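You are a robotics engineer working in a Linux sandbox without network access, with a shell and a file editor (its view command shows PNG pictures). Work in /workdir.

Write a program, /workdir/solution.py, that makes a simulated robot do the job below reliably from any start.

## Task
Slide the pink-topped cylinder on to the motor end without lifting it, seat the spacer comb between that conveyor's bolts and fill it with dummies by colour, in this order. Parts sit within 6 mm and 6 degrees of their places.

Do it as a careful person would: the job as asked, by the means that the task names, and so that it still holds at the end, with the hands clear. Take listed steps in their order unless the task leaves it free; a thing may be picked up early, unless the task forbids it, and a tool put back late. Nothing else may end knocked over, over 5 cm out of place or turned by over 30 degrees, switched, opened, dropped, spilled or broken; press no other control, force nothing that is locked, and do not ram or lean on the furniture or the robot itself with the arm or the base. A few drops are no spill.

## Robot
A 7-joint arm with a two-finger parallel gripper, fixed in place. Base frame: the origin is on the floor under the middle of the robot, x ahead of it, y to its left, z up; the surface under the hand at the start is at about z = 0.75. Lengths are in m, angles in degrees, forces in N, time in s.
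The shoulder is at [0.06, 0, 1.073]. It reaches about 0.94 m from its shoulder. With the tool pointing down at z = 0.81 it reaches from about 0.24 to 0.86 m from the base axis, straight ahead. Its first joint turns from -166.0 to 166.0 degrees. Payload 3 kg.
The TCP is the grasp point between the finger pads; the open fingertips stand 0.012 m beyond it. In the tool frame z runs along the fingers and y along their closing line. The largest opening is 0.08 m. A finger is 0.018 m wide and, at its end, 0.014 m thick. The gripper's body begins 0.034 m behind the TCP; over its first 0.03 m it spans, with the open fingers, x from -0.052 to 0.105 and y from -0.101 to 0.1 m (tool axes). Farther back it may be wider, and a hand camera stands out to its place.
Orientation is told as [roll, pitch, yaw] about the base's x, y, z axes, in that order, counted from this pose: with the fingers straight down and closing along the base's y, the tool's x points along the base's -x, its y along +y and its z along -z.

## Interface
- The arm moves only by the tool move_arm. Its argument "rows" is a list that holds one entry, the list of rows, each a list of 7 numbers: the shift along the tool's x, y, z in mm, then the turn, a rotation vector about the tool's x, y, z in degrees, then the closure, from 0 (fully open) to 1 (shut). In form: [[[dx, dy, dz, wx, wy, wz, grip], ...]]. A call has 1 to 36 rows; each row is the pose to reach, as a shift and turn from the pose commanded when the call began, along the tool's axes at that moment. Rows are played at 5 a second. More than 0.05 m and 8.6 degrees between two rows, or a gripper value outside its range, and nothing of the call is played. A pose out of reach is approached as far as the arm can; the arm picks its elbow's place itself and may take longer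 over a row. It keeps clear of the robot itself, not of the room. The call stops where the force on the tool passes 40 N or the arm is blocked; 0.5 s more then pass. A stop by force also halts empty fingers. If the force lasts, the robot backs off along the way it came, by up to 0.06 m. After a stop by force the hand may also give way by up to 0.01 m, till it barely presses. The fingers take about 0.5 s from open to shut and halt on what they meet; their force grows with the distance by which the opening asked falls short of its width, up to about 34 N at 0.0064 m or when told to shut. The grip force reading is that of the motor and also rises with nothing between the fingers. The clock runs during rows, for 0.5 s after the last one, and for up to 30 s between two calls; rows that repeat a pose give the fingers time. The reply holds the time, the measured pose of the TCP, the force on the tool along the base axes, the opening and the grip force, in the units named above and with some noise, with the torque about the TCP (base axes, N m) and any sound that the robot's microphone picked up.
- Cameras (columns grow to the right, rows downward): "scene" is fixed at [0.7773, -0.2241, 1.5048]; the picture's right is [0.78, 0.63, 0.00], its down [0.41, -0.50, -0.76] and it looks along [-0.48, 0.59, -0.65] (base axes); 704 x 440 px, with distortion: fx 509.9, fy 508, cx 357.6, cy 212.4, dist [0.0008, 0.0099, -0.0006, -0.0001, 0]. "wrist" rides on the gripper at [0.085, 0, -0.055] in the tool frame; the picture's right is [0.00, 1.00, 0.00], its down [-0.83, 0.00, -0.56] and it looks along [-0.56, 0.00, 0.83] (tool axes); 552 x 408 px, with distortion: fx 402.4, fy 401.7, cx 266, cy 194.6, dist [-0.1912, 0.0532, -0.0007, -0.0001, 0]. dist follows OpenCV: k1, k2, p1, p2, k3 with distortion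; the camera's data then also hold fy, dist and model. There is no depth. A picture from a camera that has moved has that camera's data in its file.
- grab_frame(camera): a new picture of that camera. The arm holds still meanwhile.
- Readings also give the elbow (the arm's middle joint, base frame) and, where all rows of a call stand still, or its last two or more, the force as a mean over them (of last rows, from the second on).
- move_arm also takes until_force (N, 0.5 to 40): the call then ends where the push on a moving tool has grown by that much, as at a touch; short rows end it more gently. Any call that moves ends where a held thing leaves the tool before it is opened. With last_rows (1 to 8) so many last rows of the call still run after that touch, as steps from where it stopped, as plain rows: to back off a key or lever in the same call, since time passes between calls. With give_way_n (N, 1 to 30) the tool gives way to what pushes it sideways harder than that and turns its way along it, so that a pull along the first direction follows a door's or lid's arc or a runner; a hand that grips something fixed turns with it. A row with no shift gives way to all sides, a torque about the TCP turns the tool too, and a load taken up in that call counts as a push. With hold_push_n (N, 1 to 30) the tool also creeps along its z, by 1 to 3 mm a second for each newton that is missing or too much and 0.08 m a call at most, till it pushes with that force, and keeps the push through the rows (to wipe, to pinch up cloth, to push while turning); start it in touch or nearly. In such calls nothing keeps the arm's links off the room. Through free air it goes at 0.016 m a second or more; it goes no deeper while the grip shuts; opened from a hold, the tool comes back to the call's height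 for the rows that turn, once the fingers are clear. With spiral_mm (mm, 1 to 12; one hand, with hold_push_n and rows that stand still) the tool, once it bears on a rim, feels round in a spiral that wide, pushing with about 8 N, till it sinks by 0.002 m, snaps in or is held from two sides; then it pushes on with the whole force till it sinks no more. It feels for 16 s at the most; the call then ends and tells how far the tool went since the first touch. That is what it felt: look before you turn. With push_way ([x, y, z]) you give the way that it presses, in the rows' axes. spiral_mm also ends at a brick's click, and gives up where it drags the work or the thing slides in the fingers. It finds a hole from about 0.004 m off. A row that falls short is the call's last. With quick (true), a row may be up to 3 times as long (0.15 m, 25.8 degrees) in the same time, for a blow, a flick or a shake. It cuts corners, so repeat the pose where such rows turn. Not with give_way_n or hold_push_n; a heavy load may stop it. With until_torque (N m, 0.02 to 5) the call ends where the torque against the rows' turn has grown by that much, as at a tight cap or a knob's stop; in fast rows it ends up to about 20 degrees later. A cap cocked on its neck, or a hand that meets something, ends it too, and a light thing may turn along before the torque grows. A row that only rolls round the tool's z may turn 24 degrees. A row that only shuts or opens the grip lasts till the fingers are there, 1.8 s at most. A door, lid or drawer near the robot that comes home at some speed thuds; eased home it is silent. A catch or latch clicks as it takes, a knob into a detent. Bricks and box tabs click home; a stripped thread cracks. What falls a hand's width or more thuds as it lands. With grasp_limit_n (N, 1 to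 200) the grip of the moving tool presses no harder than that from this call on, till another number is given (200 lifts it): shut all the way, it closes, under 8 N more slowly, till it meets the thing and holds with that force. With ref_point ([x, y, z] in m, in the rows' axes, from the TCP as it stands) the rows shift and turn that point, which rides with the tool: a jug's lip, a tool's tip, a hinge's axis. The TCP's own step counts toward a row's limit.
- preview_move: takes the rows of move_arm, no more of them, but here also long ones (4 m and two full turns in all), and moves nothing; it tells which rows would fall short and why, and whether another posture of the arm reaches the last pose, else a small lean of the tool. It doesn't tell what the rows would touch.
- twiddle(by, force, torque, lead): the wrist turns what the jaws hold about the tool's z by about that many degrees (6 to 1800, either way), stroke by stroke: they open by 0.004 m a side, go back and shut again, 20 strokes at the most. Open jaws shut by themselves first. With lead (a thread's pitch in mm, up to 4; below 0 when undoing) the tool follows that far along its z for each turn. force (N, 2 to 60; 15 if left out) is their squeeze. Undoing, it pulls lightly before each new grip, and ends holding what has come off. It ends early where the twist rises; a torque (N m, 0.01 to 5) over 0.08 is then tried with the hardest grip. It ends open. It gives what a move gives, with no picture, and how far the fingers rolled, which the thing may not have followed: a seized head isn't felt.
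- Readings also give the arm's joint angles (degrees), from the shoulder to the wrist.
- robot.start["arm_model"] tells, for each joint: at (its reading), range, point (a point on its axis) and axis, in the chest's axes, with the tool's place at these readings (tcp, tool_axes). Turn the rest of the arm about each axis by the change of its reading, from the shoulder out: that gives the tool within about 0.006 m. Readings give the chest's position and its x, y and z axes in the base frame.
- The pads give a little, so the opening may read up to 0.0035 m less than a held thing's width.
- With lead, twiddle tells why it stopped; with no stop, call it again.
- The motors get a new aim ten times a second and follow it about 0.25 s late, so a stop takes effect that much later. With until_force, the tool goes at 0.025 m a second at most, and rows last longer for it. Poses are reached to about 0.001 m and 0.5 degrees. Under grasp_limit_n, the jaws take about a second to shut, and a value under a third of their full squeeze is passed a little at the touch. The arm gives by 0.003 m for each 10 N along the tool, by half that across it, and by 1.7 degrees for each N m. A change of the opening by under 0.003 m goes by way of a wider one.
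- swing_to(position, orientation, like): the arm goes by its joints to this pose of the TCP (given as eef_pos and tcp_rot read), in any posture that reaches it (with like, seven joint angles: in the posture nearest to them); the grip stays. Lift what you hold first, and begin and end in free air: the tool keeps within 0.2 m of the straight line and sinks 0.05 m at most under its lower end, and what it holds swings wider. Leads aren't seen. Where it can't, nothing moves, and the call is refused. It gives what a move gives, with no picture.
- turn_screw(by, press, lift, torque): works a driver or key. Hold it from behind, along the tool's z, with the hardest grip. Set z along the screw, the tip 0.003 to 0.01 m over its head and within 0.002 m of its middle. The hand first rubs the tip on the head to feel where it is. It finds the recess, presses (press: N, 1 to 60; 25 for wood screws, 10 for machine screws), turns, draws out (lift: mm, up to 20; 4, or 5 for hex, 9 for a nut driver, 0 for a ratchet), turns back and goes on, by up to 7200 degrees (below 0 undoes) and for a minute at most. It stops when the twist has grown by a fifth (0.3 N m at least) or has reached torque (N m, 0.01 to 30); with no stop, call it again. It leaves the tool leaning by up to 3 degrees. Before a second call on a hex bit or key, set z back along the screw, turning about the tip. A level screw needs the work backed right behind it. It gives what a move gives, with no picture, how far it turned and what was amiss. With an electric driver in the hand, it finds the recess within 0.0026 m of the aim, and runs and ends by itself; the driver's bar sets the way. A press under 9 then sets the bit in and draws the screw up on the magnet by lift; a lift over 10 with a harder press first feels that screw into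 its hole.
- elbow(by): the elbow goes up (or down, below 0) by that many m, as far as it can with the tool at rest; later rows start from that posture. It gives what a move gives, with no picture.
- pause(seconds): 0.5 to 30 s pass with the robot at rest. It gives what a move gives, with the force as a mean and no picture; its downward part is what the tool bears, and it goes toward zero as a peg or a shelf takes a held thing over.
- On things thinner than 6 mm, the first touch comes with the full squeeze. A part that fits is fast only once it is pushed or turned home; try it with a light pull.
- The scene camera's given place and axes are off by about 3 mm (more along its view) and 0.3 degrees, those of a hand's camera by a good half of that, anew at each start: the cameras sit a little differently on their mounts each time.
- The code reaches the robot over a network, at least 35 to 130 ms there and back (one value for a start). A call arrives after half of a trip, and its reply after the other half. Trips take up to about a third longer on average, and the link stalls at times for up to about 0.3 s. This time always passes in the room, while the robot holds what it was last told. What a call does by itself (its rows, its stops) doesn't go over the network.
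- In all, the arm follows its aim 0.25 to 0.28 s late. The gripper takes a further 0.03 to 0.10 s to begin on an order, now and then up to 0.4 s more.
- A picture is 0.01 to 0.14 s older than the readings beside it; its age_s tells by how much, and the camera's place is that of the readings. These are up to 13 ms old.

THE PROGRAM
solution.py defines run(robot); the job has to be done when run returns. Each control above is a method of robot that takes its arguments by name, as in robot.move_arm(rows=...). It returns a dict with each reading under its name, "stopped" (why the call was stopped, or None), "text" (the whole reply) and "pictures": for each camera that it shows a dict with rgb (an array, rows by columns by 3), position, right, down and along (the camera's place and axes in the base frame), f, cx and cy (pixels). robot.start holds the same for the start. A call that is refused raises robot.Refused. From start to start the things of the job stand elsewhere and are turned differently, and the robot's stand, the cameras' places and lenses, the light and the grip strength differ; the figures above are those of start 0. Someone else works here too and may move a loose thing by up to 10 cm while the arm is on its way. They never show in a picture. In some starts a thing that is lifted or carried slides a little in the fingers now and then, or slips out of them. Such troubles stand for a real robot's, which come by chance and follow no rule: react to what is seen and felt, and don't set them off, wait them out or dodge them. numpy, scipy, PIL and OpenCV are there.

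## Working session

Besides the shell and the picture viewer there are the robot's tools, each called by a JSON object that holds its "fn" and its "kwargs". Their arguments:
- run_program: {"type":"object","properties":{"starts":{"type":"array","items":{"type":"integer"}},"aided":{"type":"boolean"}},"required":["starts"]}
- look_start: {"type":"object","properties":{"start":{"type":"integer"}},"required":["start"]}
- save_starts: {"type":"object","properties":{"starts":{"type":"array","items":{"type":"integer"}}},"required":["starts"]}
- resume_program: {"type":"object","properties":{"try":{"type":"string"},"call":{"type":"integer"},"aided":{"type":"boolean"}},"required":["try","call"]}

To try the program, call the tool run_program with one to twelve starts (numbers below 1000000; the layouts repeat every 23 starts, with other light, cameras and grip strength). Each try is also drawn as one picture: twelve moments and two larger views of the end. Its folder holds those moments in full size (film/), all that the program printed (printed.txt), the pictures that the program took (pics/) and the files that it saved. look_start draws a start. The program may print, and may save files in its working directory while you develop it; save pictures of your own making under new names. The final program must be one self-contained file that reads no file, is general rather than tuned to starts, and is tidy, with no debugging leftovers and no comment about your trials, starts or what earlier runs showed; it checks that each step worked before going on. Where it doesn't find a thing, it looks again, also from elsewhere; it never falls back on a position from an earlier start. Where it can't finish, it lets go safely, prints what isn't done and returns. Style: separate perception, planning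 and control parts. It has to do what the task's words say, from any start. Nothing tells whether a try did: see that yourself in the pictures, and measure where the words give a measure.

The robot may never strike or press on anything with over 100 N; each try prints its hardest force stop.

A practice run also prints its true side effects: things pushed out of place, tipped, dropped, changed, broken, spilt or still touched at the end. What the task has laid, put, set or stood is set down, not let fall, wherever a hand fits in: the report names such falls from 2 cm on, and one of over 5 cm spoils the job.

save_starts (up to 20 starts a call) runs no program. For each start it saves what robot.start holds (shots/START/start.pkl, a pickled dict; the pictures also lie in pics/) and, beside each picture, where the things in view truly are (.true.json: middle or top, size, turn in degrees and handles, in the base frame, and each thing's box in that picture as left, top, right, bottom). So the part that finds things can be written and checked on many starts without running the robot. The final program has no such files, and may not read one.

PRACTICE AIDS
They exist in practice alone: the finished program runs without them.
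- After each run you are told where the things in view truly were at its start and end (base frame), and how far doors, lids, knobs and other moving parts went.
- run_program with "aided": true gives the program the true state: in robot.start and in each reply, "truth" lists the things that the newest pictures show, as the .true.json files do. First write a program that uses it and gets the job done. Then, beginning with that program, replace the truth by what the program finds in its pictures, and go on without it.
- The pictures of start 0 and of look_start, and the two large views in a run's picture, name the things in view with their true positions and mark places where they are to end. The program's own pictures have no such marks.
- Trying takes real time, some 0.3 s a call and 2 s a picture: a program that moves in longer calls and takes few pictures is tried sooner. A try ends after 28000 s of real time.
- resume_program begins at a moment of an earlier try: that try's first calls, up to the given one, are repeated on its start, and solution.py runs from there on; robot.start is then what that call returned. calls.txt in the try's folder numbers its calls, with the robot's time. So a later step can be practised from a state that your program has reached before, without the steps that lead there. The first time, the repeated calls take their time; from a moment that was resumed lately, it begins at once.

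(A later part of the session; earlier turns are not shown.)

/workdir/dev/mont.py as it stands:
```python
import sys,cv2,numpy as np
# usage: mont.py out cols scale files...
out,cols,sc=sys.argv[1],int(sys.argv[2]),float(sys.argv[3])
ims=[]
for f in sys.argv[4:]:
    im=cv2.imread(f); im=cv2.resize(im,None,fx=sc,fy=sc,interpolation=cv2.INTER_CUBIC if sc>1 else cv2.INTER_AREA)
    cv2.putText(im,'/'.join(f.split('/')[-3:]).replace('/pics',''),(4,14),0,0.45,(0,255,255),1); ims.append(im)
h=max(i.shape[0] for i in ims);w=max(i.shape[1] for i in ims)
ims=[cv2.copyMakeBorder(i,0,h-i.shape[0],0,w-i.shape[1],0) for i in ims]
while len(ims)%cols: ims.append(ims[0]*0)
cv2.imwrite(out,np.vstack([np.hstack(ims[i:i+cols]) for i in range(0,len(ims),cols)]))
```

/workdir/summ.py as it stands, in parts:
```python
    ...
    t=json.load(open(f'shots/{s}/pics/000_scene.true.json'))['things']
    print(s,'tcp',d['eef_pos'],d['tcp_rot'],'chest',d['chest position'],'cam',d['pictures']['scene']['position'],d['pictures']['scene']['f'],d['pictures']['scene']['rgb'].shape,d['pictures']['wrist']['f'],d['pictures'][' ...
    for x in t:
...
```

View /tmp/a.png

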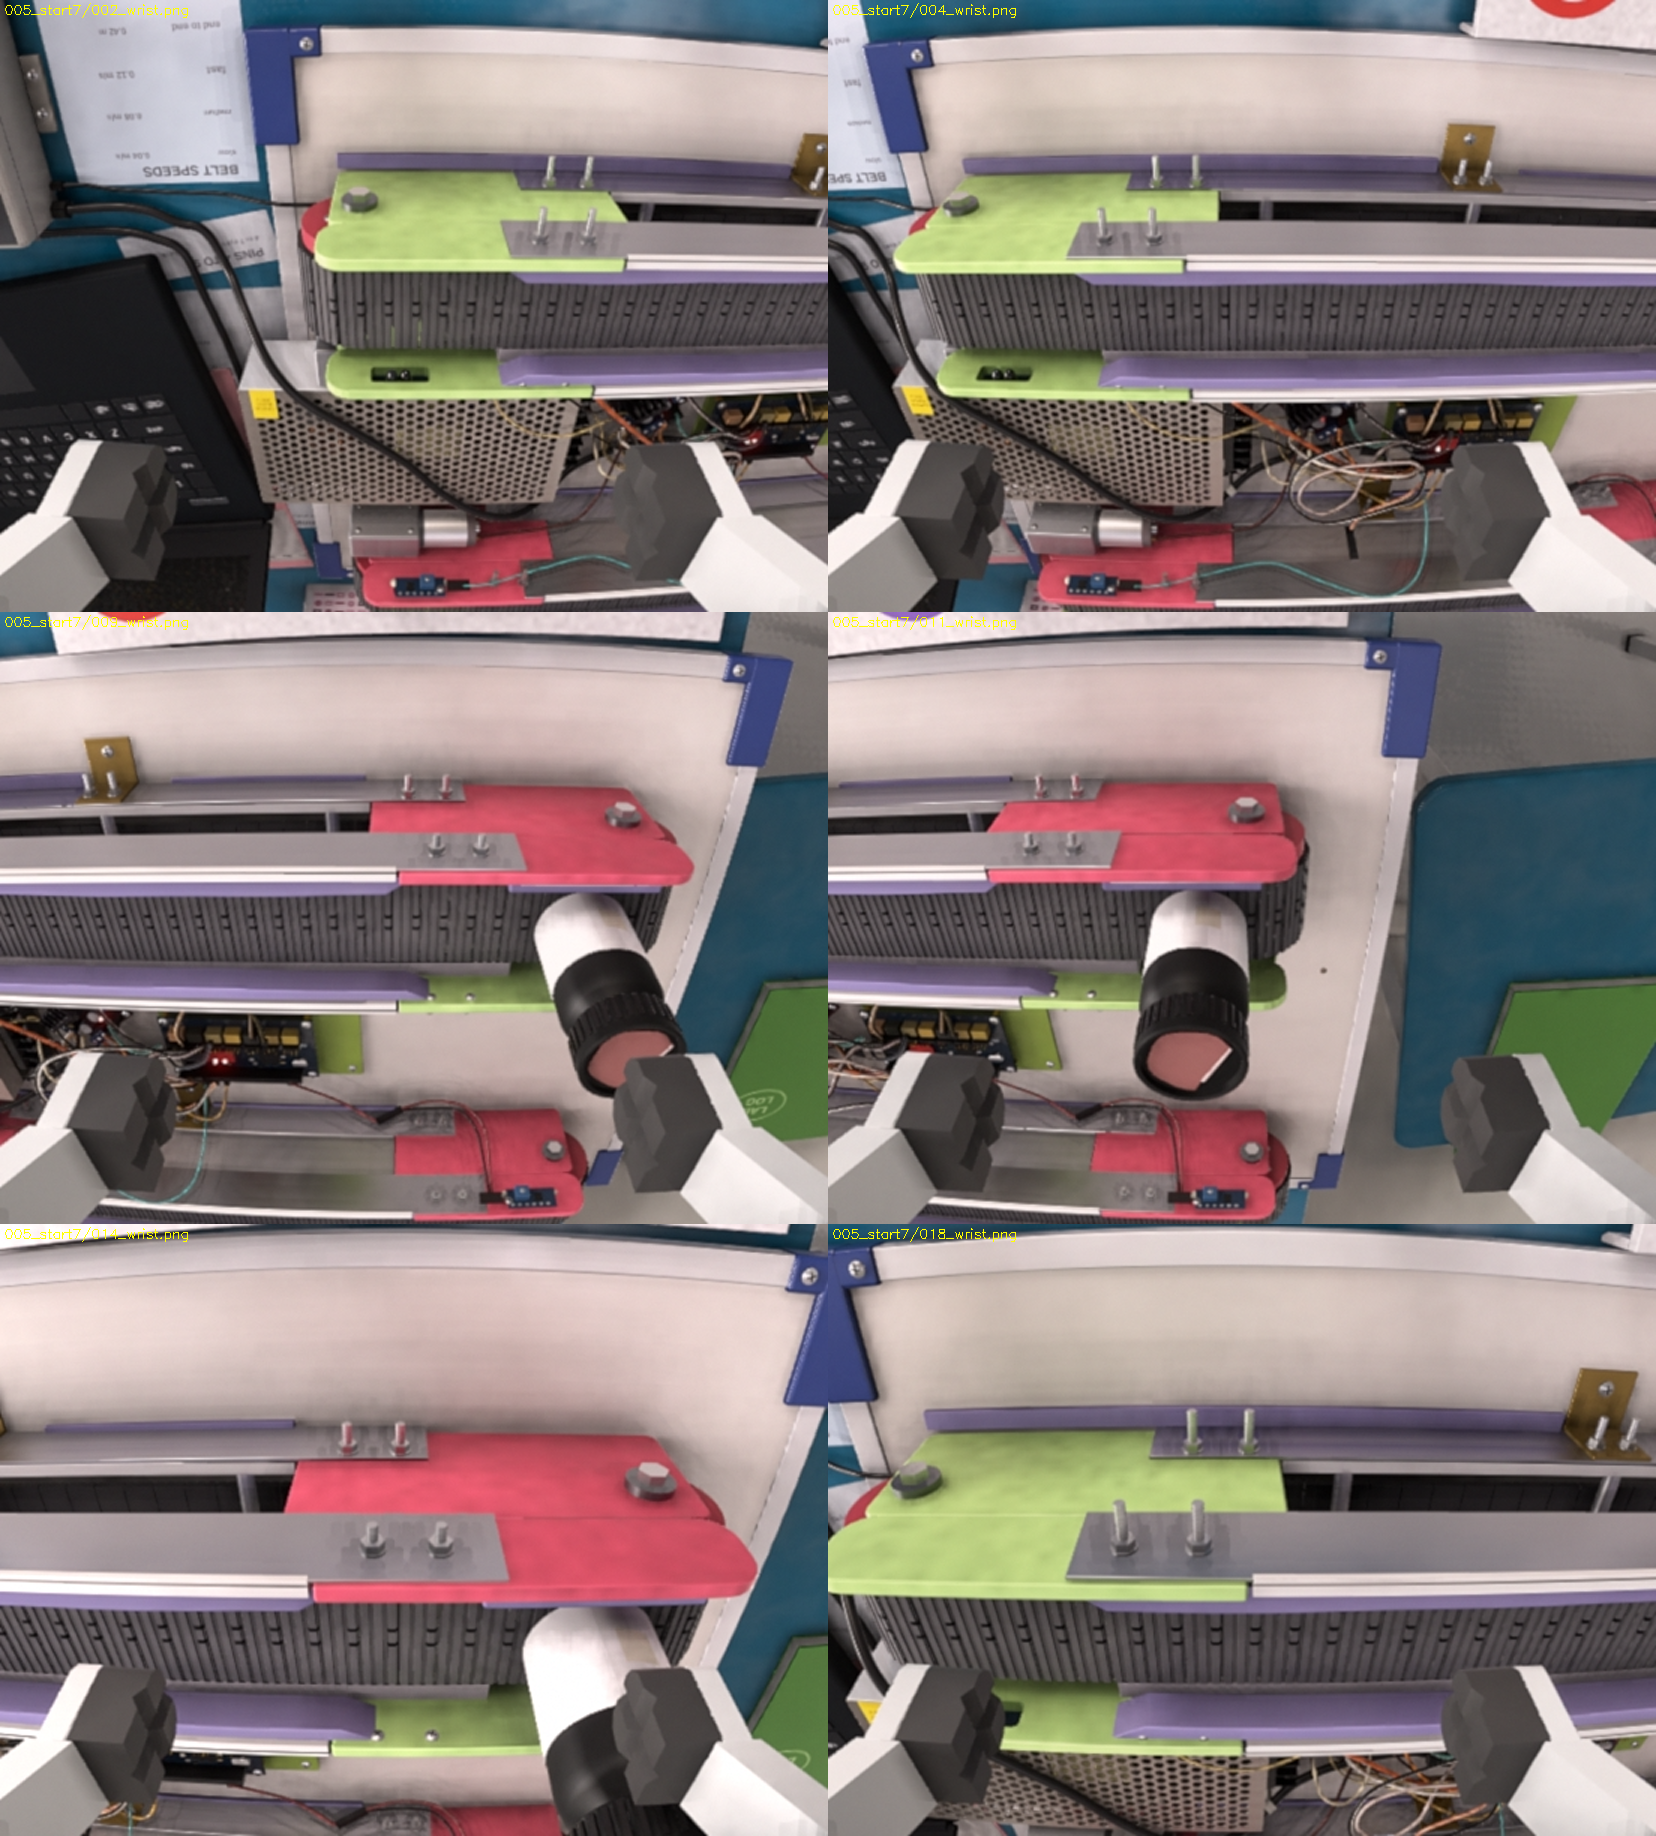

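View /tmp/b.png

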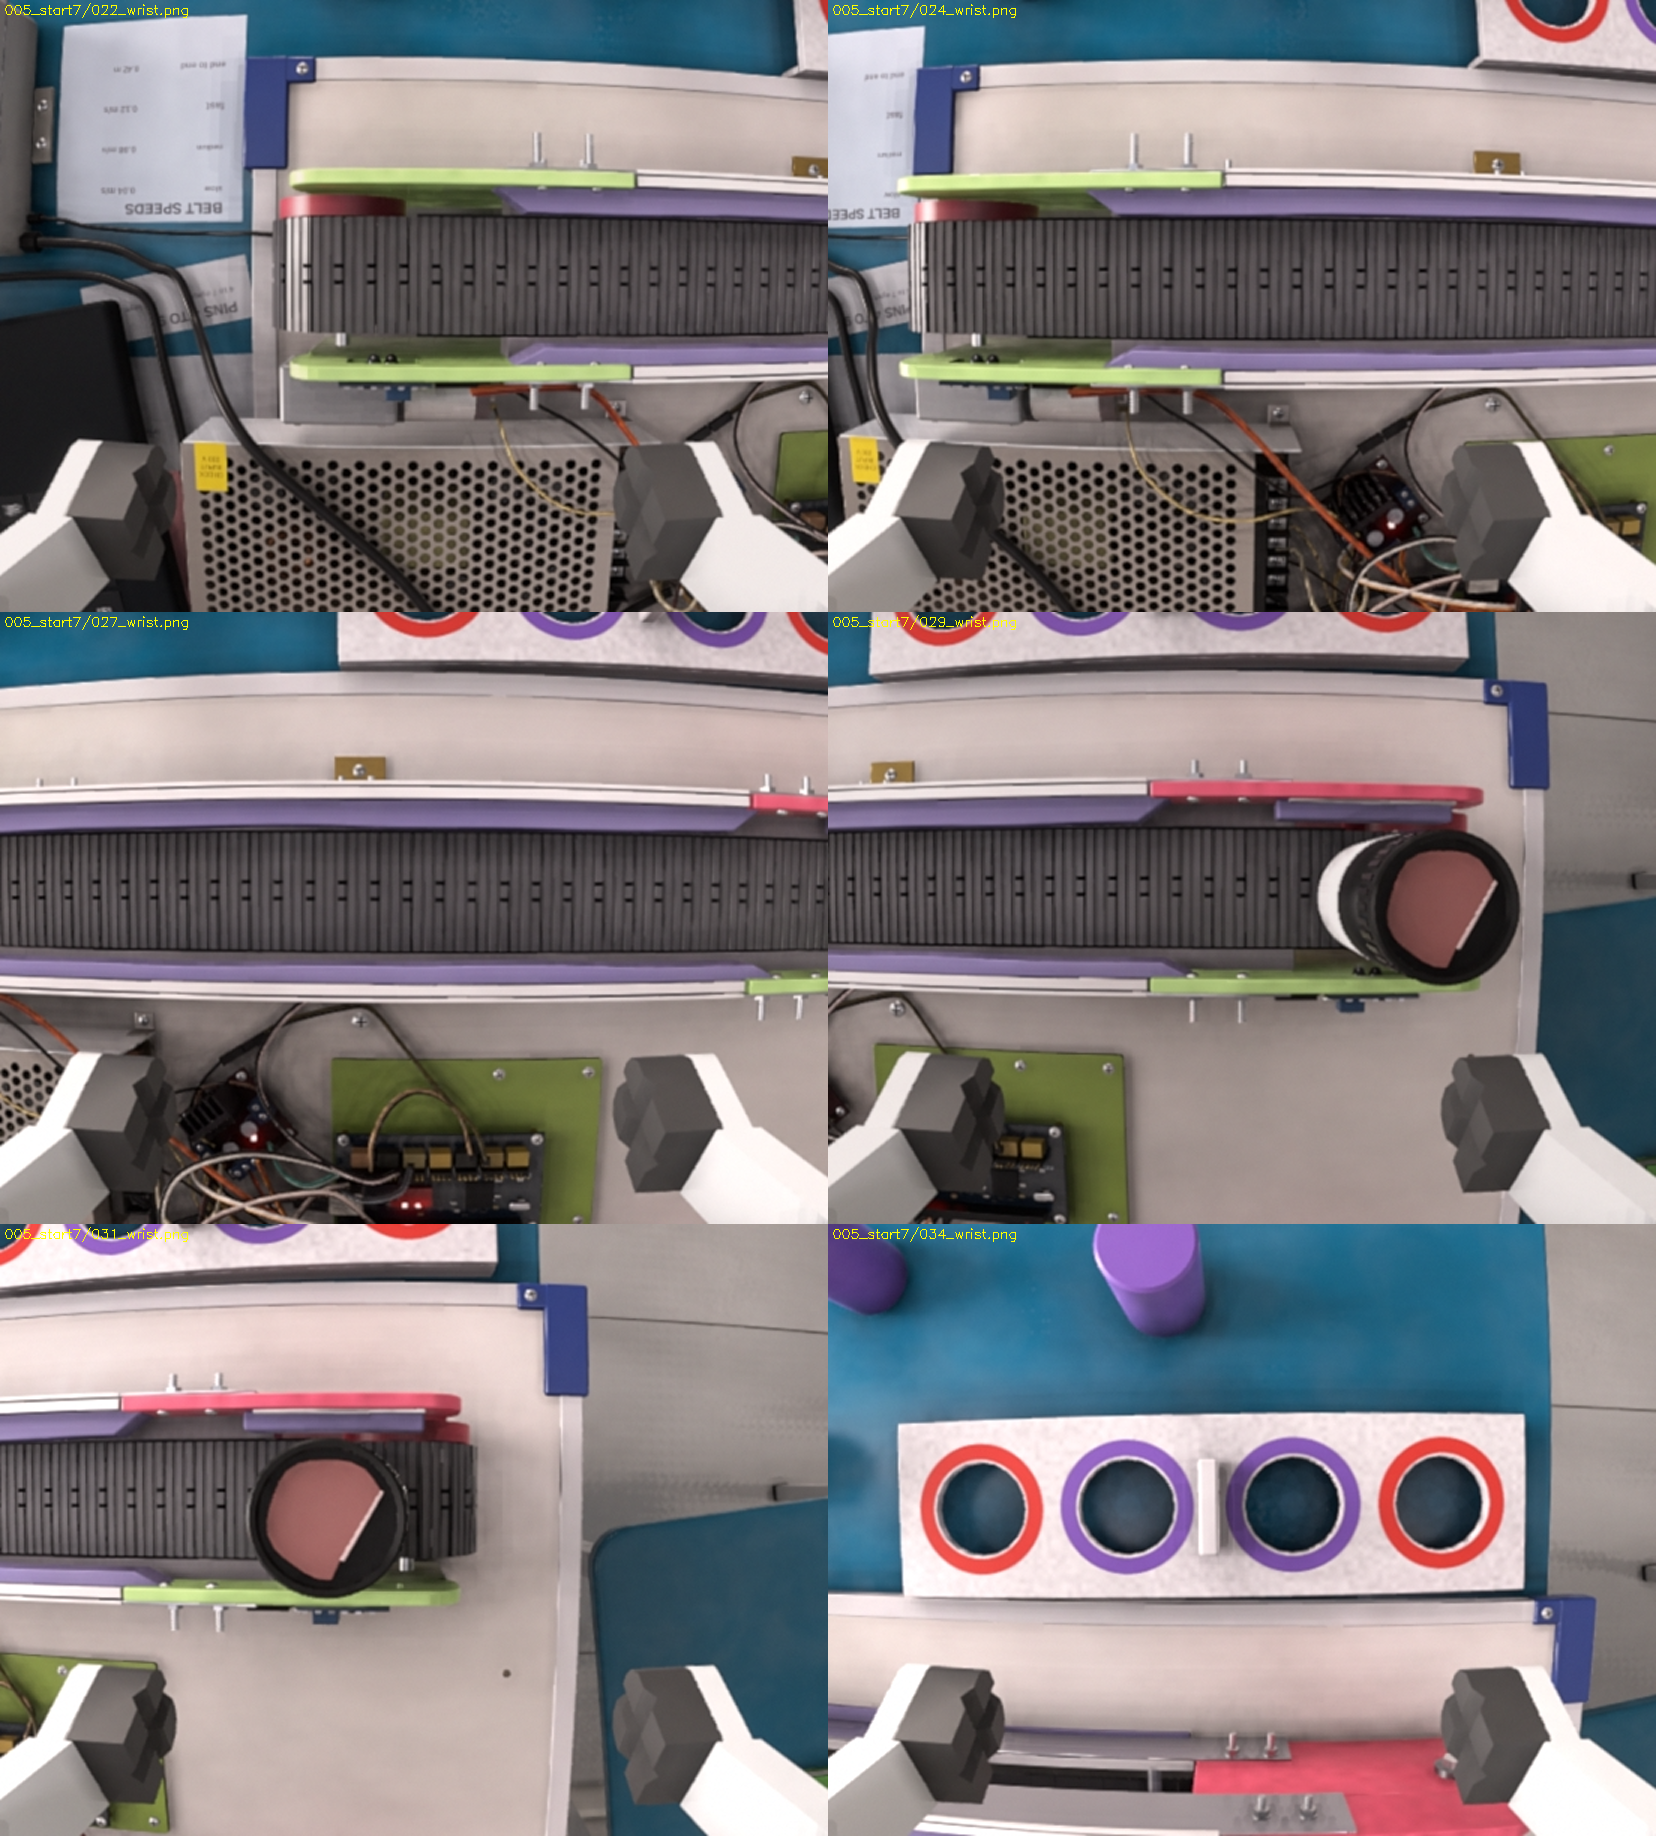

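View /tmp/c.png

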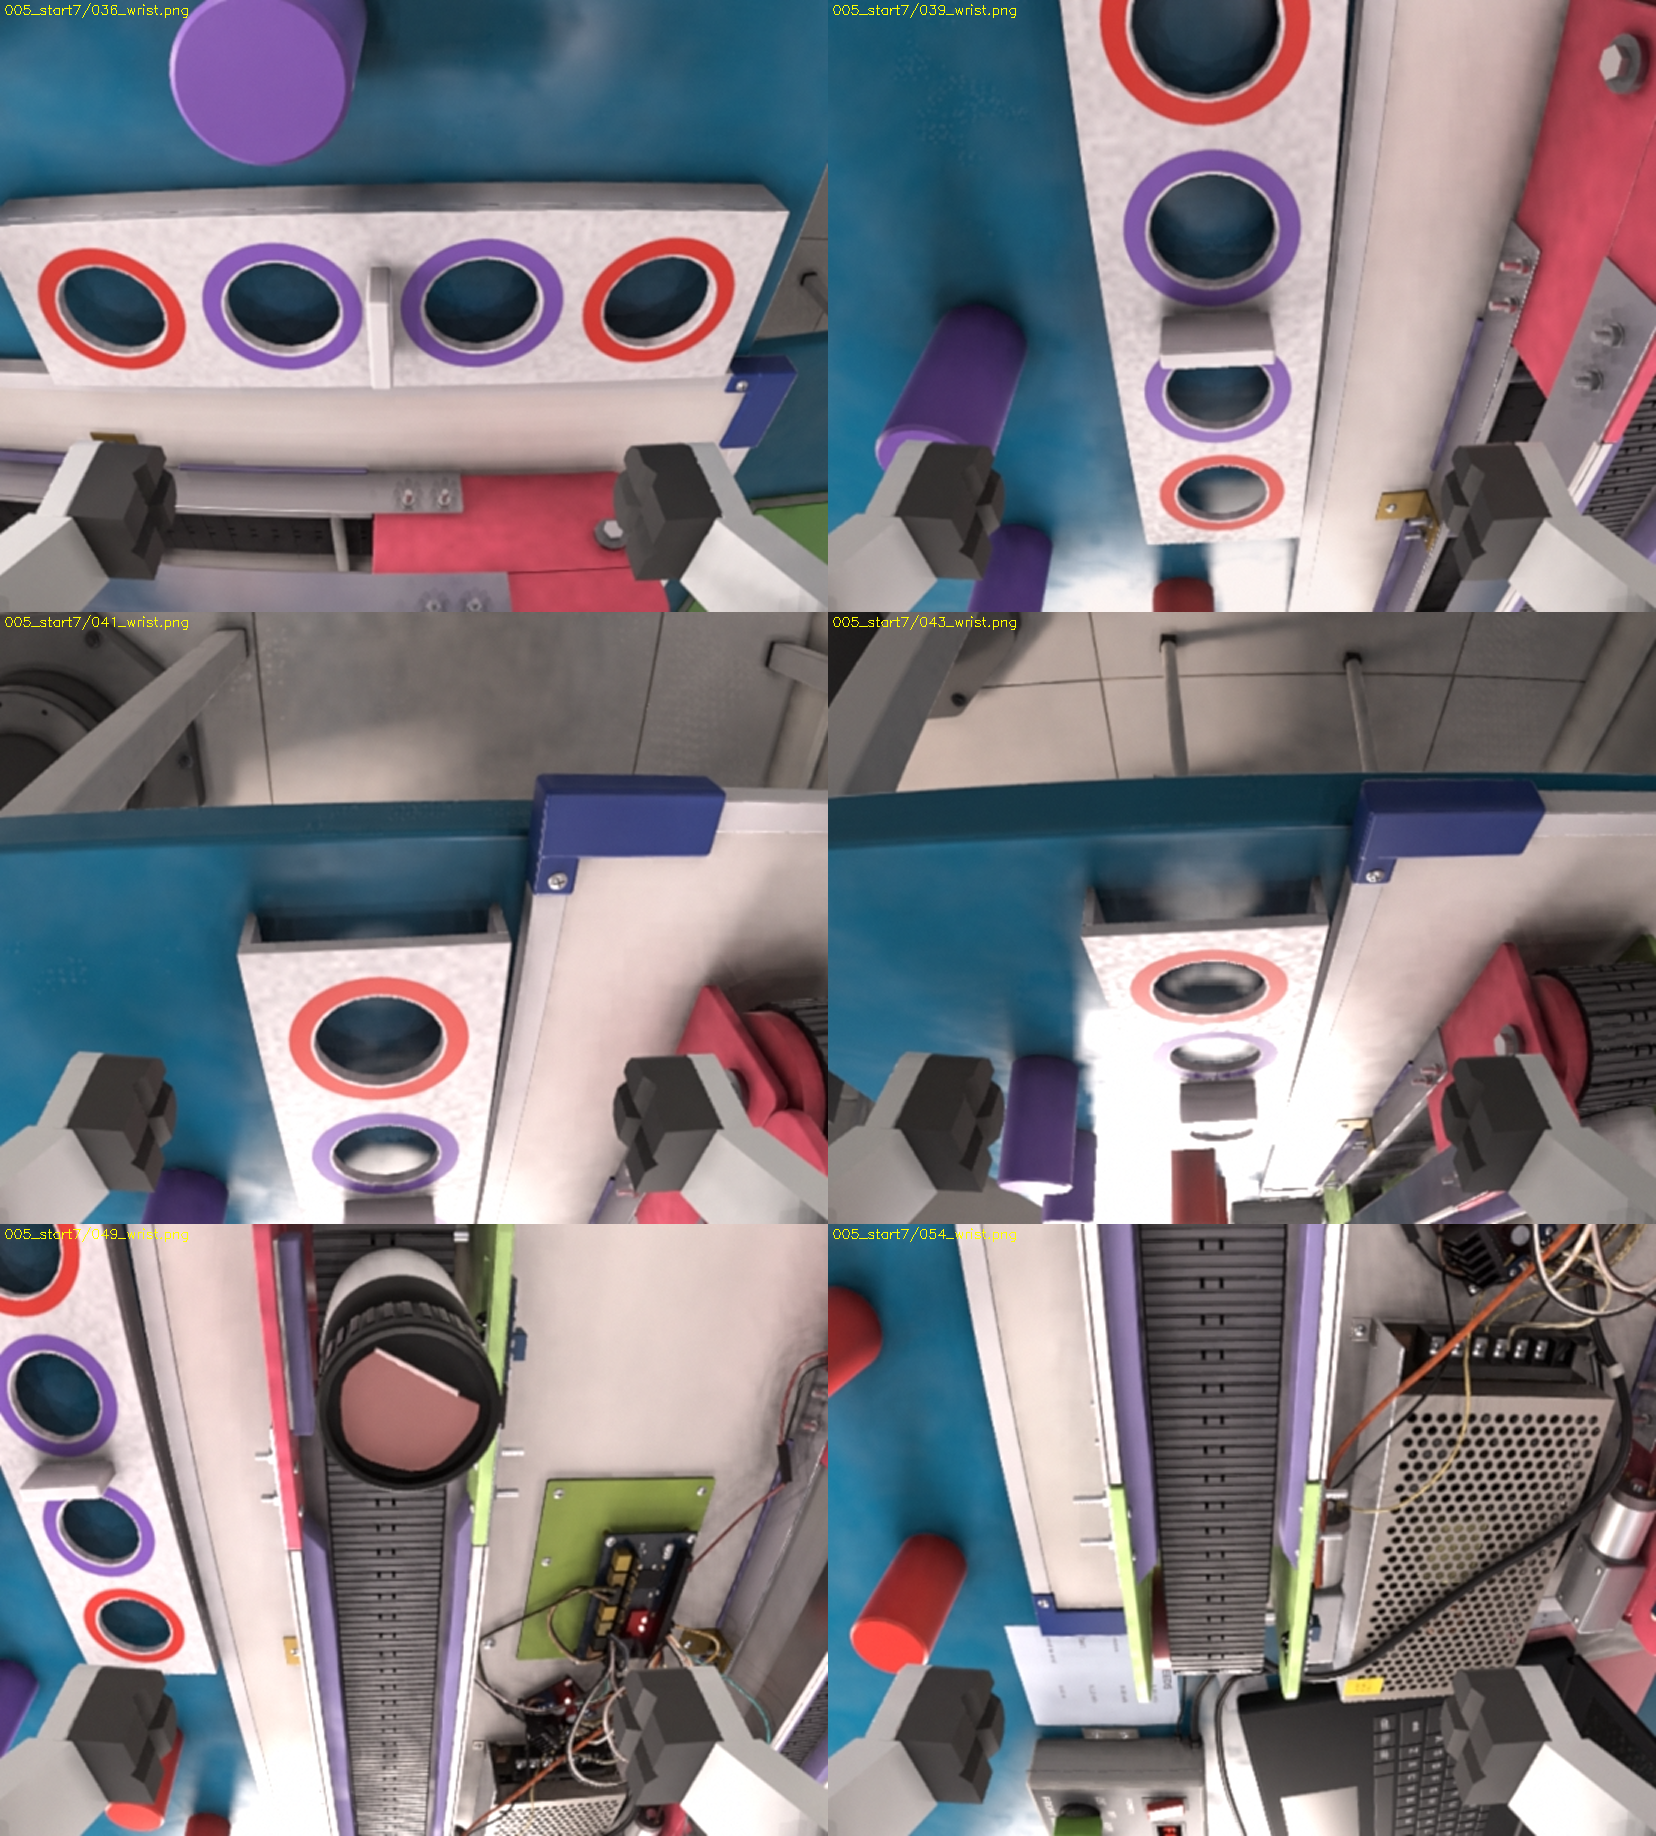

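```bash
cd /workdir; cat > dev/cam.py <<'E'
import numpy as np, cv2, json
class Cam:
    def __init__(s,d):
        s.rgb=d['rgb']; s.p=np.array(d['position'],float)
        M=np.array([d['right'],d['down'],d['along']],float); u,_,vt=np.linalg.svd(M); s.M=u@vt
        s.K=np.array([[d['f'],0,d['cx']],[0,d.get('fy',d['f']),d['cy']],[0,0,1.]]); s.D=np.array(d.get('dist',np.zeros(5)),float)
    def proj(s,P):
        P=np.asarray(P,float); q=(P-s.p)@s.M.T; x=q[...,0]/q[...,2]; y=q[...,1]/q[...,2]
        k1,k2,p1,p2,k3=s.D; r=x*x+y*y; g=1+r*(k1+r*(k2+r*k3))
        u=x*g+2*p1*x*y+p2*(r+2*x*x); v=y*g+p1*(r+2*y*y)+2*p2*x*y
        o=np.stack([u*s.K[0,0]+s.K[0,2],v*s.K[1,1]+s.K[1,2]],-1); o[(q[...,2]<0.01)|(r>2)]=-1e4
        return o
    def ray(s,uv):
        n=cv2.undistortPointsIter(np.array(uv,float).reshape(-1,1,2),s.K,s.D,None,None,(3,50,1e-8)).reshape(-1,2)
        return np.c_[n,np.ones(len(n))]@s.M
    def onz(s,uv,z):
        r=s.ray(uv); return s.p+r*((z-s.p[2])/r[:,2])[:,None]
    def plane(s,o,eu,ev,nu,nv,res):
        u,v=np.meshgrid(np.arange(nu)*res,np.arange(nv)*res)
        P=np.array(o)+u[...,None]*np.array(eu)+v[...,None]*np.array(ev)
        m=s.proj(P).astype(np.float32); return cv2.remap(s.rgb,m[...,0],m[...,1],cv2.INTER_CUBIC)
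def loadd(f):
    d=json.load(open(f.replace('.png','.json'))); d['rgb']=cv2.imread(f)[...,::-1].copy(); return d
def load(f): return Cam(loadd(f))
def tri(obs):
    A=np.zeros((3,3));b=np.zeros(3)
    for c,uv in obs:
        r=c.ray([uv])[0]; r/=np.linalg.norm(r); Q=np.eye(3)-np.outer(r,r); A+=Q; b+=Q@c.p
    P=np.linalg.solve(A,b); return P,[np.round(c.proj(P[None])[0]-uv,1) for c,uv in obs]
def grid(im,u0,v0,res,step=0.01,su=1,sv=1):
    im=np.ascontiguousarray(im)
    for k in range(-200,200):
        x=int(round((k*step-u0)/res*su))
        if 0<=x<im.shape[1]:
            cv2.line(im,(x,0),(x,8),(255,255,0),1); im[::6,x]=(255,255,0); cv2.putText(im,str(round(k*step*1000)),(x+2,18),0,0.35,(255,255,0),1)
        y=int(round((k*step-v0)/res*sv))
        if 0<=y<im.shape[0]:
            cv2.line(im,(0,y),(8,y),(255,255,0),1); im[y,::6]=(255,255,0); cv2.putText(im,str(round(k*step*1000)),(10,y-2),0,0.35,(255,255,0),1)
    return im
def save(f,im): cv2.imwrite(f,im[...,::-1])
E
cat > dev/t1.py <<'E'
from cam import *
L=lambda n:load(f'../runs/005_start7/pics/{n:03d}_wrist.png')
def px(x,y): return [((x%828)+.5)/1.5-.5,((y%612)+.5)/1.5-.5]
def T(name,*o):
    P,e=tri([(L(n),px(x,y)) for n,x,y in o]); print(name,P.round(4),e)
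T('green near top outer inner-end',(2,625,257),(4,1184,260),(18,1248,1582),(22,635,172),(24,1222,171))
T('green near top inner',(2,624,269),(4,1183,272),(18,1247,1600),(22,635,188),(24,1222,187))
T('red near top inner',(9,398,884),(11,988,881),(14,314,1602),(29,1150,797),(31,123,1411))
T('rail near top outer red end',(9,397,866),(14,307,1578),(29,1148,780))
T('bolt tip motor inner',(2,592,210),(4,1151,208),(18,1198,1502),(22,589,134),(24,1188,133))
T('bolt tip idler inner',(9,436,836),(11,1030,834),(14,373,1525),(29,1195,761),(31,173,1375))
T('far green top outer motor',(2,592,398),(4,1190,401),(18,1243,1755),(22,632,379),(24,1221,385))
T('far green top outer idler',(9,400,1012),(11,1020,1008),(14,331,1756),(29,1150,993),(31,124,1603))
T('comb corner',(34,1524,1414),(36,789,211),(41,238,955))
T('comb corner2',(34,1523,1588),(29,1468,657),(41,511,942))
T('fin top',(34,1199,1459),(36,371,291),(39,1161,368))
T('pink corner',(11,1231,1051),(29,1497,882),(31,383,1492))
E
cd dev; python3 t1.py
```

```text
green near top outer inner-end [ 0.6083 -0.2139  0.8446] [array([0.3, 0.7]), array([ 0.3, -0.4]), array([-0.5,  0.2]), array([-1.1, -0. ]), array([ 0.8, -0.3])]
green near top inner [ 0.6135 -0.2139  0.8449] [array([-0.8,  0.9]), array([1.2, 0.1]), array([-0.3, -0.1]), array([-0.9, -0.5]), array([ 0.6, -0.6])]
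red near top inner [0.6137 0.0606 0.845 ] [array([0.3, 0.2]), array([1.4, 0.6]), array([-1.7, -0.9]), array([ 0.1, -0.3]), array([-0.7, -0.2])]
rail near top outer red end [0.6076 0.0598 0.843 ] [array([-0.4,  0.9]), array([-0. , -1.1]), array([ 0.5, -0.3])]
bolt tip motor inner [ 0.5933 -0.2261  0.8332] [array([ 0.6, -1.2]), array([0.4, 0.6]), array([-1.5,  0.9]), array([-0.4,  0. ]), array([0.5, 0.1])]
bolt tip idler inner [0.5996 0.075  0.8331] [array([ 0.7, -0.3]), array([-1.,  0.]), array([-1.5,  0.4]), array([0.4, 0.2]), array([1. , 0.1])]
far green top outer motor [ 0.6792 -0.2139  0.8457] [array([-0.2, -0.5]), array([0.6, 0.1]), array([-0.5,  1.1]), array([-0.9,  0.4]), array([ 0.8, -0.7])]
far green top outer idler [0.6795 0.0604 0.8452] [array([-1.2,  0.8]), array([1.9, 0.2]), array([-0.5, -0.2]), array([-0.2,  0.2]), array([-0.1, -1.5])]
comb corner [0.4532 0.2004 0.7683] [array([0. , 0.9]), array([ 0.1, -0.5]), array([-1. ,  0.4])]
comb corner2 [0.5345 0.2019 0.7682] [array([0., 0.]), array([0.7, 1.5]), array([-2.3,  1.3])]
fin top [0.4764 0.0506 0.7868] [array([0.7, 0. ]), array([-2.6,  2.1]), array([-1.6, -1.9])]
pink corner [0.6412 0.1523 0.9029] [array([0.4, 0.1]), array([-0.4,  0.3]), array([-0.3, -0.5])]
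```

```bash
cd /workdir/dev; cat > ba.py <<'E'
from cam import *
import glob,sys,copy
from scipy.optimize import least_squares
from scipy.spatial.transform import Rotation as Rot
def fix(c,h):
    c=copy.copy(c); c.p=c.p+c.M.T@h[:3]; c.M=Rot.from_rotvec(h[3:]).as_matrix().T@c.M; return c
def calib(run):
    fs=sorted(glob.glob(run+'/pics/*wrist.png'))[1:]; cs=[load(f) for f in fs]
    sift=cv2.SIFT_create(contrastThreshold=0.02,enable_precise_upscale=True)
    mask=np.full((408,552),255,np.uint8); mask[280:,:130]=0; mask[280:,395:]=0
    ks=[sift.detectAndCompute(cv2.cvtColor(c.rgb,cv2.COLOR_RGB2GRAY),mask) for c in cs]
    bf=cv2.BFMatcher(); I=[];J=[];A=[];B=[]
    for i in range(len(cs)):
        for j in range(i):
            m=[a for a,b in bf.knnMatch(ks[i][1],ks[j][1],k=2) if a.distance<0.7*b.distance and ks[i][0][a.queryIdx].size<8]
            if len(m)<8 or np.linalg.norm(cs[i].p-cs[j].p)<0.02: continue
            A.append(cs[i].ray([ks[i][0][a.queryIdx].pt for a in m])@cs[i].M.T);B.append(cs[j].ray([ks[j][0][a.trainIdx].pt for a in m])@cs[j].M.T);I+=[i]*len(m);J+=[j]*len(m)
    A=np.vstack(A);B=np.vstack(B);I=np.array(I);J=np.array(J)
    A/=np.linalg.norm(A,axis=1)[:,None];B/=np.linalg.norm(B,axis=1)[:,None]
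    def res(h):
        f=[fix(c,h) for c in cs]; M=np.array([c.M for c in f]);P=np.array([c.p for c in f])
        a=np.einsum('ni,nij->nj',A,M[I]);b=np.einsum('ni,nij->nj',B,M[J]);t=P[I]-P[J]
        return 402*np.einsum('ni,ni->n',np.cross(a,b),t)/np.sqrt((np.cross(t,a)**2).sum(1)+(np.cross(t,b)**2).sum(1))
    h=np.zeros(6)
    for th in (6,2,1):
        k=abs(res(h))<th
        r=least_squares(lambda h:res(h)[k],h,loss='cauchy',f_scale=0.25,x_scale=1e-3); h=r.x
        print(k.sum(),len(k),np.median(abs(r.fun)),(h[:3]*1000).round(2),np.degrees(h[3:]).round(3))
    C=np.linalg.inv(r.jac.T@r.jac)*0.25**2; print('sd',np.sqrt(np.diag(C))*[1000,1000,1000,57,57,57])
    return h
if __name__=='__main__':
    h=calib(sys.argv[1]); np.save(sys.argv[1].rstrip('/').split('/')[-1]+'_h.npy',h)
    c=load(sys.argv[1]+'/pics/000_wrist.png'); print(c.p,fix(c,h).p,fix(c,h).M)
E
python3 ba.py ../runs/005_start7
cd ..; python3 - <<'E'
import pickle,numpy as np,cv2
ims=[]
for s in range(23):
    d=pickle.load(open(f'shots/{s}/start.pkl','rb'));w=d['pictures']['wrist']
    print(s,(w['position']-d['eef_pos']).round(4),w['along'],w['cx'],w['cy'],w['dist'],d['pictures']['scene']['dist'])
E
python3 dev/mont.py /tmp/a.png 5 0.7 shots/{0..22}/pics/000_wrist.png
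```

```text
3260 7149 0.5270957500835657 [0.49 1.51 0.97] [-0.011  0.151 -0.038]
2710 7149 0.4033085564600653 [0.41 1.73 1.06] [ 0.037  0.165 -0.04 ]
2190 7149 0.2993407857012163 [0.42 1.77 1.09] [ 0.047  0.162 -0.041]
sd [0.02914216 0.04841879 0.10804966 0.0108226  0.00620245 0.00649219]
[ 0.3099 -0.2795  1.1378] [ 0.31197704 -0.27908456  1.13788864] [[-0.00229325  0.99999684  0.00103157]
 [ 0.82746349  0.00131834  0.56151797]
 [ 0.56151484  0.00214129 -0.8274639 ]]
0 [-0.0865 -0.0006  0.0539] [ 0.5635 -0.0014 -0.8261] 266.0 194.6 [-1.912e-01  5.320e-02 -7.000e-04 -1.000e-04  0.000e+00] [ 0.0008  0.0099 -0.0006 -0.0001  0.    ]
1 [-0.0854 -0.0008  0.0541] [ 0.5613  0.0012 -0.8276] 266.0 194.6 [-1.912e-01  5.320e-02 -7.000e-04 -1.000e-04  0.000e+00] [ 0.0008  0.0099 -0.0006 -0.0001  0.    ]
2 [-0.0849 -0.0014  0.0541] [ 5.634e-01 -6.000e-04 -8.262e-01] 266.0 194.6 [-1.912e-01  5.320e-02 -7.000e-04 -1.000e-04  0.000e+00] [ 0.0008  0.0099 -0.0006 -0.0001  0.    ]
3 [-0.0842 -0.0007  0.054 ] [ 5.628e-01 -2.000e-04 -8.265e-01] 266.0 194.6 [-1.912e-01  5.320e-02 -7.000e-04 -1.000e-04  0.000e+00] [ 0.0008  0.0099 -0.0006 -0.0001  0.    ]
4 [-0.0859 -0.0011  0.0541] [ 5.619e-01 -6.000e-04 -8.272e-01] 266.0 194.6 [-1.912e-01  5.320e-02 -7.000e-04 -1.000e-04  0.000e+00] [ 0.0008  0.0099 -0.0006 -0.0001  0.    ]
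5 [-0.0856 -0.0011  0.0543] [ 0.5619  0.0024 -0.8272] 266.0 194.6 [-1.912e-01  5.320e-02 -7.000e-04 -1.000e-04  0.000e+00] [ 0.0008  0.0099 -0.0006 -0.0001  0.    ]
6 [-0.0854  0.0012  0.0545] [ 5.614e-01  6.000e-04 -8.275e-01] 266.0 194.6 [-1.912e-01  5.320e-02 -7.000e-04 -1.000e-04  0.000e+00] [ 0.0008  0.0099 -0.0006 -0.0001  0.    ]
7 [-0.0856  0.0013  0.0544] [ 5.622e-01 -7.000e-04 -8.270e-01] 266.0 194.6 [-1.912e-01  5.320e-02 -7.000e-04 -1.000e-04  0.000e+00] [ 0.0008  0.0099 -0.0006 -0.0001  0.    ]
8 [-0.0841 -0.0007  0.0543] [ 0.5618  0.0009 -0.8274] 266.0 194.6 [-1.912e-01  5.320e-02 -7.000e-04 -1.000e-04  0.000e+00] [ 0.0008  0.0099 -0.0006 -0.0001  0.    ]
9 [-0.0837  0.0009  0.0541] [ 5.619e-01 -3.000e-04 -8.272e-01] 266.0 194.6 [-1.912e-01  5.320e-02 -7.000e-04 -1.000e-04  0.000e+00] [ 0.0008  0.0099 -0.0006 -0.0001  0.    ]
10 [-0.0845  0.0015  0.0538] [ 0.5622 -0.0012 -0.827 ] 266.0 194.6 [-1.912e-01  5.320e-02 -7.000e-04 -1.000e-04  0.000e+00] [ 0.0008  0.0099 -0.0006 -0.0001  0.    ]
11 [-0.085  -0.0013  0.0543] [ 5.616e-01 -7.000e-04 -8.274e-01] 266.0 194.6 [-1.912e-01  5.320e-02 -7.000e-04 -1.000e-04  0.000e+00] [ 0.0008  0.0099 -0.0006 -0.0001  0.    ]
12 [-0.0842 -0.0011  0.054 ] [ 0.5635  0.0023 -0.8262] 266.0 194.6 [-1.912e-01  5.320e-02 -7.000e-04 -1.000e-04  0.000e+00] [ 0.0008  0.0099 -0.0006 -0.0001  0.    ]
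13 [-0.0854  0.0012  0.054 ] [ 0.5621  0.     -0.827 ] 266.0 194.6 [-1.912e-01  5.320e-02 -7.000e-04 -1.000e-04  0.000e+00] [ 0.0008  0.0099 -0.0006 -0.0001  0.    ]
14 [-0.0856 -0.0011  0.0544] [ 0.5614 -0.0016 -0.8275] 266.0 194.6 [-1.912e-01  5.320e-02 -7.000e-04 -1.000e-04  0.000e+00] [ 0.0008  0.0099 -0.0006 -0.0001  0.    ]
15 [-0.0848 -0.0016  0.0537] [ 0.5617  0.0014 -0.8274] 266.0 194.6 [-1.912e-01  5.320e-02 -7.000e-04 -1.000e-04  0.000e+00] [ 0.0008  0.0099 -0.0006 -0.0001  0.    ]
16 [-0.0864  0.0007  0.0542] [ 0.5619  0.0016 -0.8271] 266.0 194.6 [-1.912e-01  5.320e-02 -7.000e-04 -1.000e-04  0.000e+00] [ 0.0008  0.0099 -0.0006 -0.0001  0.    ]
17 [-0.0856  0.0011  0.0543] [ 5.625e-01 -3.000e-04 -8.268e-01] 266.0 194.6 [-1.912e-01  5.320e-02 -7.000e-04 -1.000e-04  0.000e+00] [ 0.0008  0.0099 -0.0006 -0.0001  0.    ]
18 [-0.0859 -0.0005  0.0544] [ 0.5627 -0.001  -0.8267] 266.0 194.6 [-1.912e-01  5.320e-02 -7.000e-04 -1.000e-04  0.000e+00] [ 0.0008  0.0099 -0.0006 -0.0001  0.    ]
19 [-0.0851  0.0012  0.0543] [ 5.621e-01 -7.000e-04 -8.271e-01] 266.0 194.6 [-1.912e-01  5.320e-02 -7.000e-04 -1.000e-04  0.000e+00] [ 0.0008  0.0099 -0.0006 -0.0001  0.    ]
20 [-0.0834  0.0009  0.0541] [ 5.628e-01  4.000e-04 -8.266e-01] 266.0 194.6 [-1.912e-01  5.320e-02 -7.000e-04 -1.000e-04  0.000e+00] [ 0.0008  0.0099 -0.0006 -0.0001  0.    ]
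21 [-0.0843  0.0014  0.054 ] [ 0.5626  0.001  -0.8268] 266.0 194.6 [-1.912e-01  5.320e-02 -7.000e-04 -1.000e-04  0.000e+00] [ 0.0008  0.0099 -0.0006 -0.0001  0.    ]
22 [-0.0837 -0.0005  0.054 ] [ 0.5622  0.0014 -0.827 ] 266.0 194.6 [-1.912e-01  5.320e-02 -7.000e-04 -1.000e-04  0.000e+00] [ 0.0008  0.0099 -0.0006 -0.0001  0.    ]
```

View /tmp/a.png

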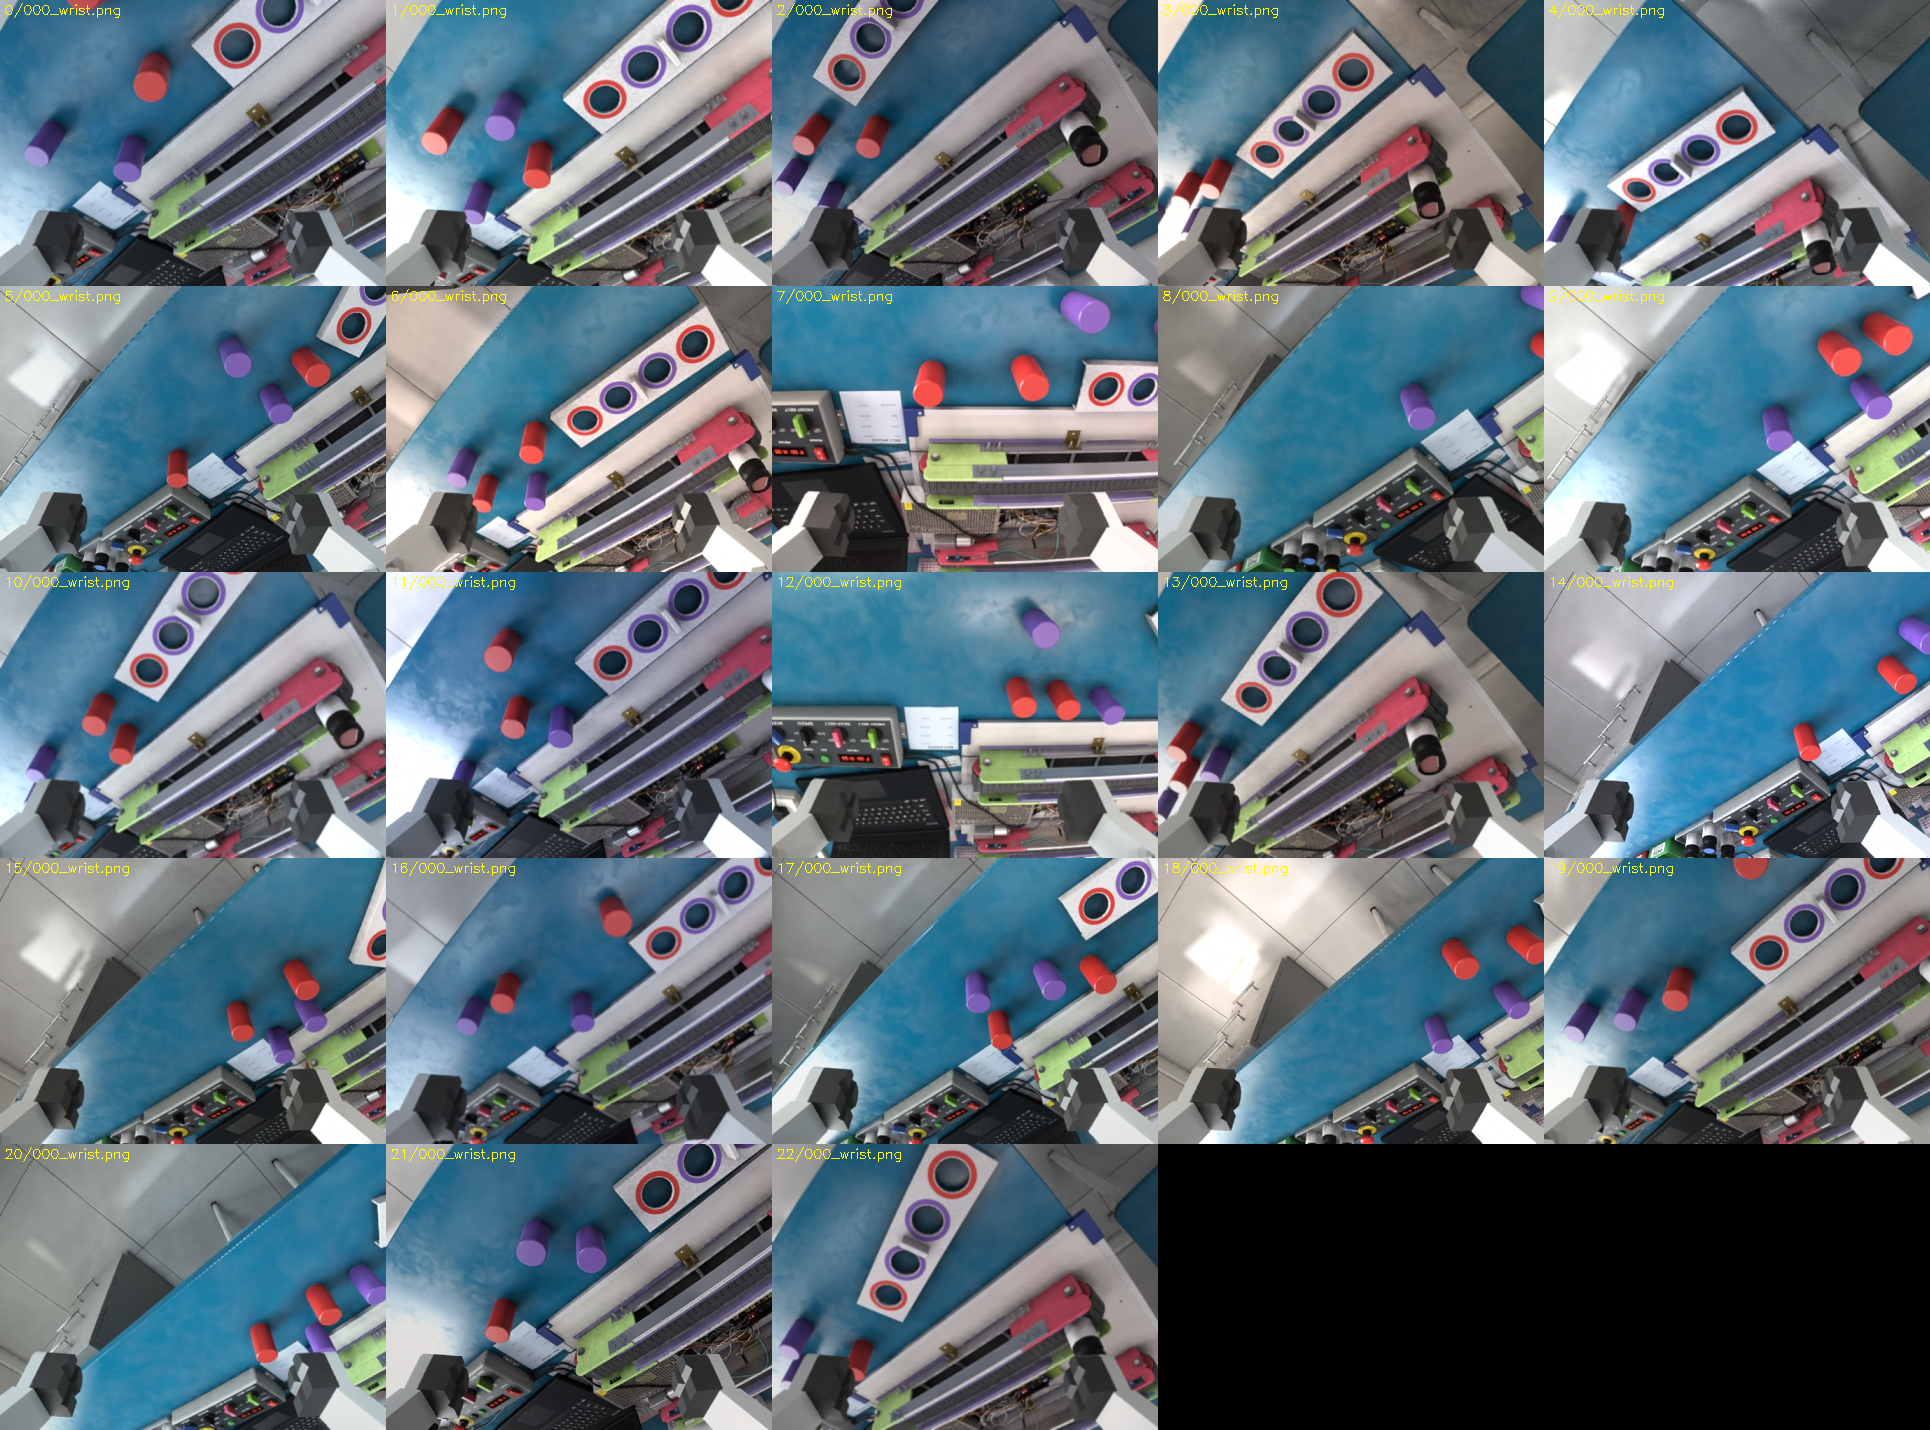

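```bash
cd /workdir/dev; sed -i 's#^L=lambda n:load(\(.*\))$#from ba import fix\nh=np.load("005_start7_h.npy")\nL=lambda n:fix(load(\1),h)#' t1.py; python3 t1.py | cut -c1-70
cat > t2.py <<'E'
from cam import *
from ba import fix
h=np.load("005_start7_h.npy")
L=lambda n:fix(load(f'../runs/005_start7/pics/{n:03d}_wrist.png'),h)
res=0.000125
def top(n,y0,z,x0=0.585,w=0.16,hh=0.12): return grid(L(n).plane([x0,y0,z],[0,1,0],[1,0,0],int(w/res),int(hh/res),res),y0,x0,res)
save('/tmp/a.png',np.vstack([top(24,-0.35,0.845),top(29,0.03,0.845)]))
E
python3 t2.py
```

```text
green near top outer inner-end [ 0.6101 -0.213   0.8447] [array([0. , 
green near top inner [ 0.6153 -0.213   0.8451] [array([-1.,  1.]), arr
red near top inner [0.6156 0.0617 0.845 ] [array([0.4, 0.1]), array([1
rail near top outer red end [0.6095 0.0608 0.8431] [array([-0.5,  1. ]
bolt tip motor inner [ 0.5951 -0.2252  0.8333] [array([ 0.4, -1.1]), a
bolt tip idler inner [0.6016 0.0761 0.833 ] [array([ 0.8, -0.3]), arra
far green top outer motor [ 0.6807 -0.2129  0.8459] [array([-0.3, -0.7
far green top outer idler [0.6811 0.0617 0.8454] [array([-1.1,  0.6]),
comb corner [0.4547 0.2002 0.7701] [array([-0.1,  0.4]), array([-0.3, 
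comb corner2 [0.5358 0.2018 0.7697] [array([-0.2,  0.3]), array([0.3, 
fin top [0.4777 0.0515 0.789 ] [array([ 0.1, -0.8]), array([-3. ,  3.6
pink corner [0.6429 0.1531 0.9029] [array([ 0. , -0.2]), array([0.5, 0
```

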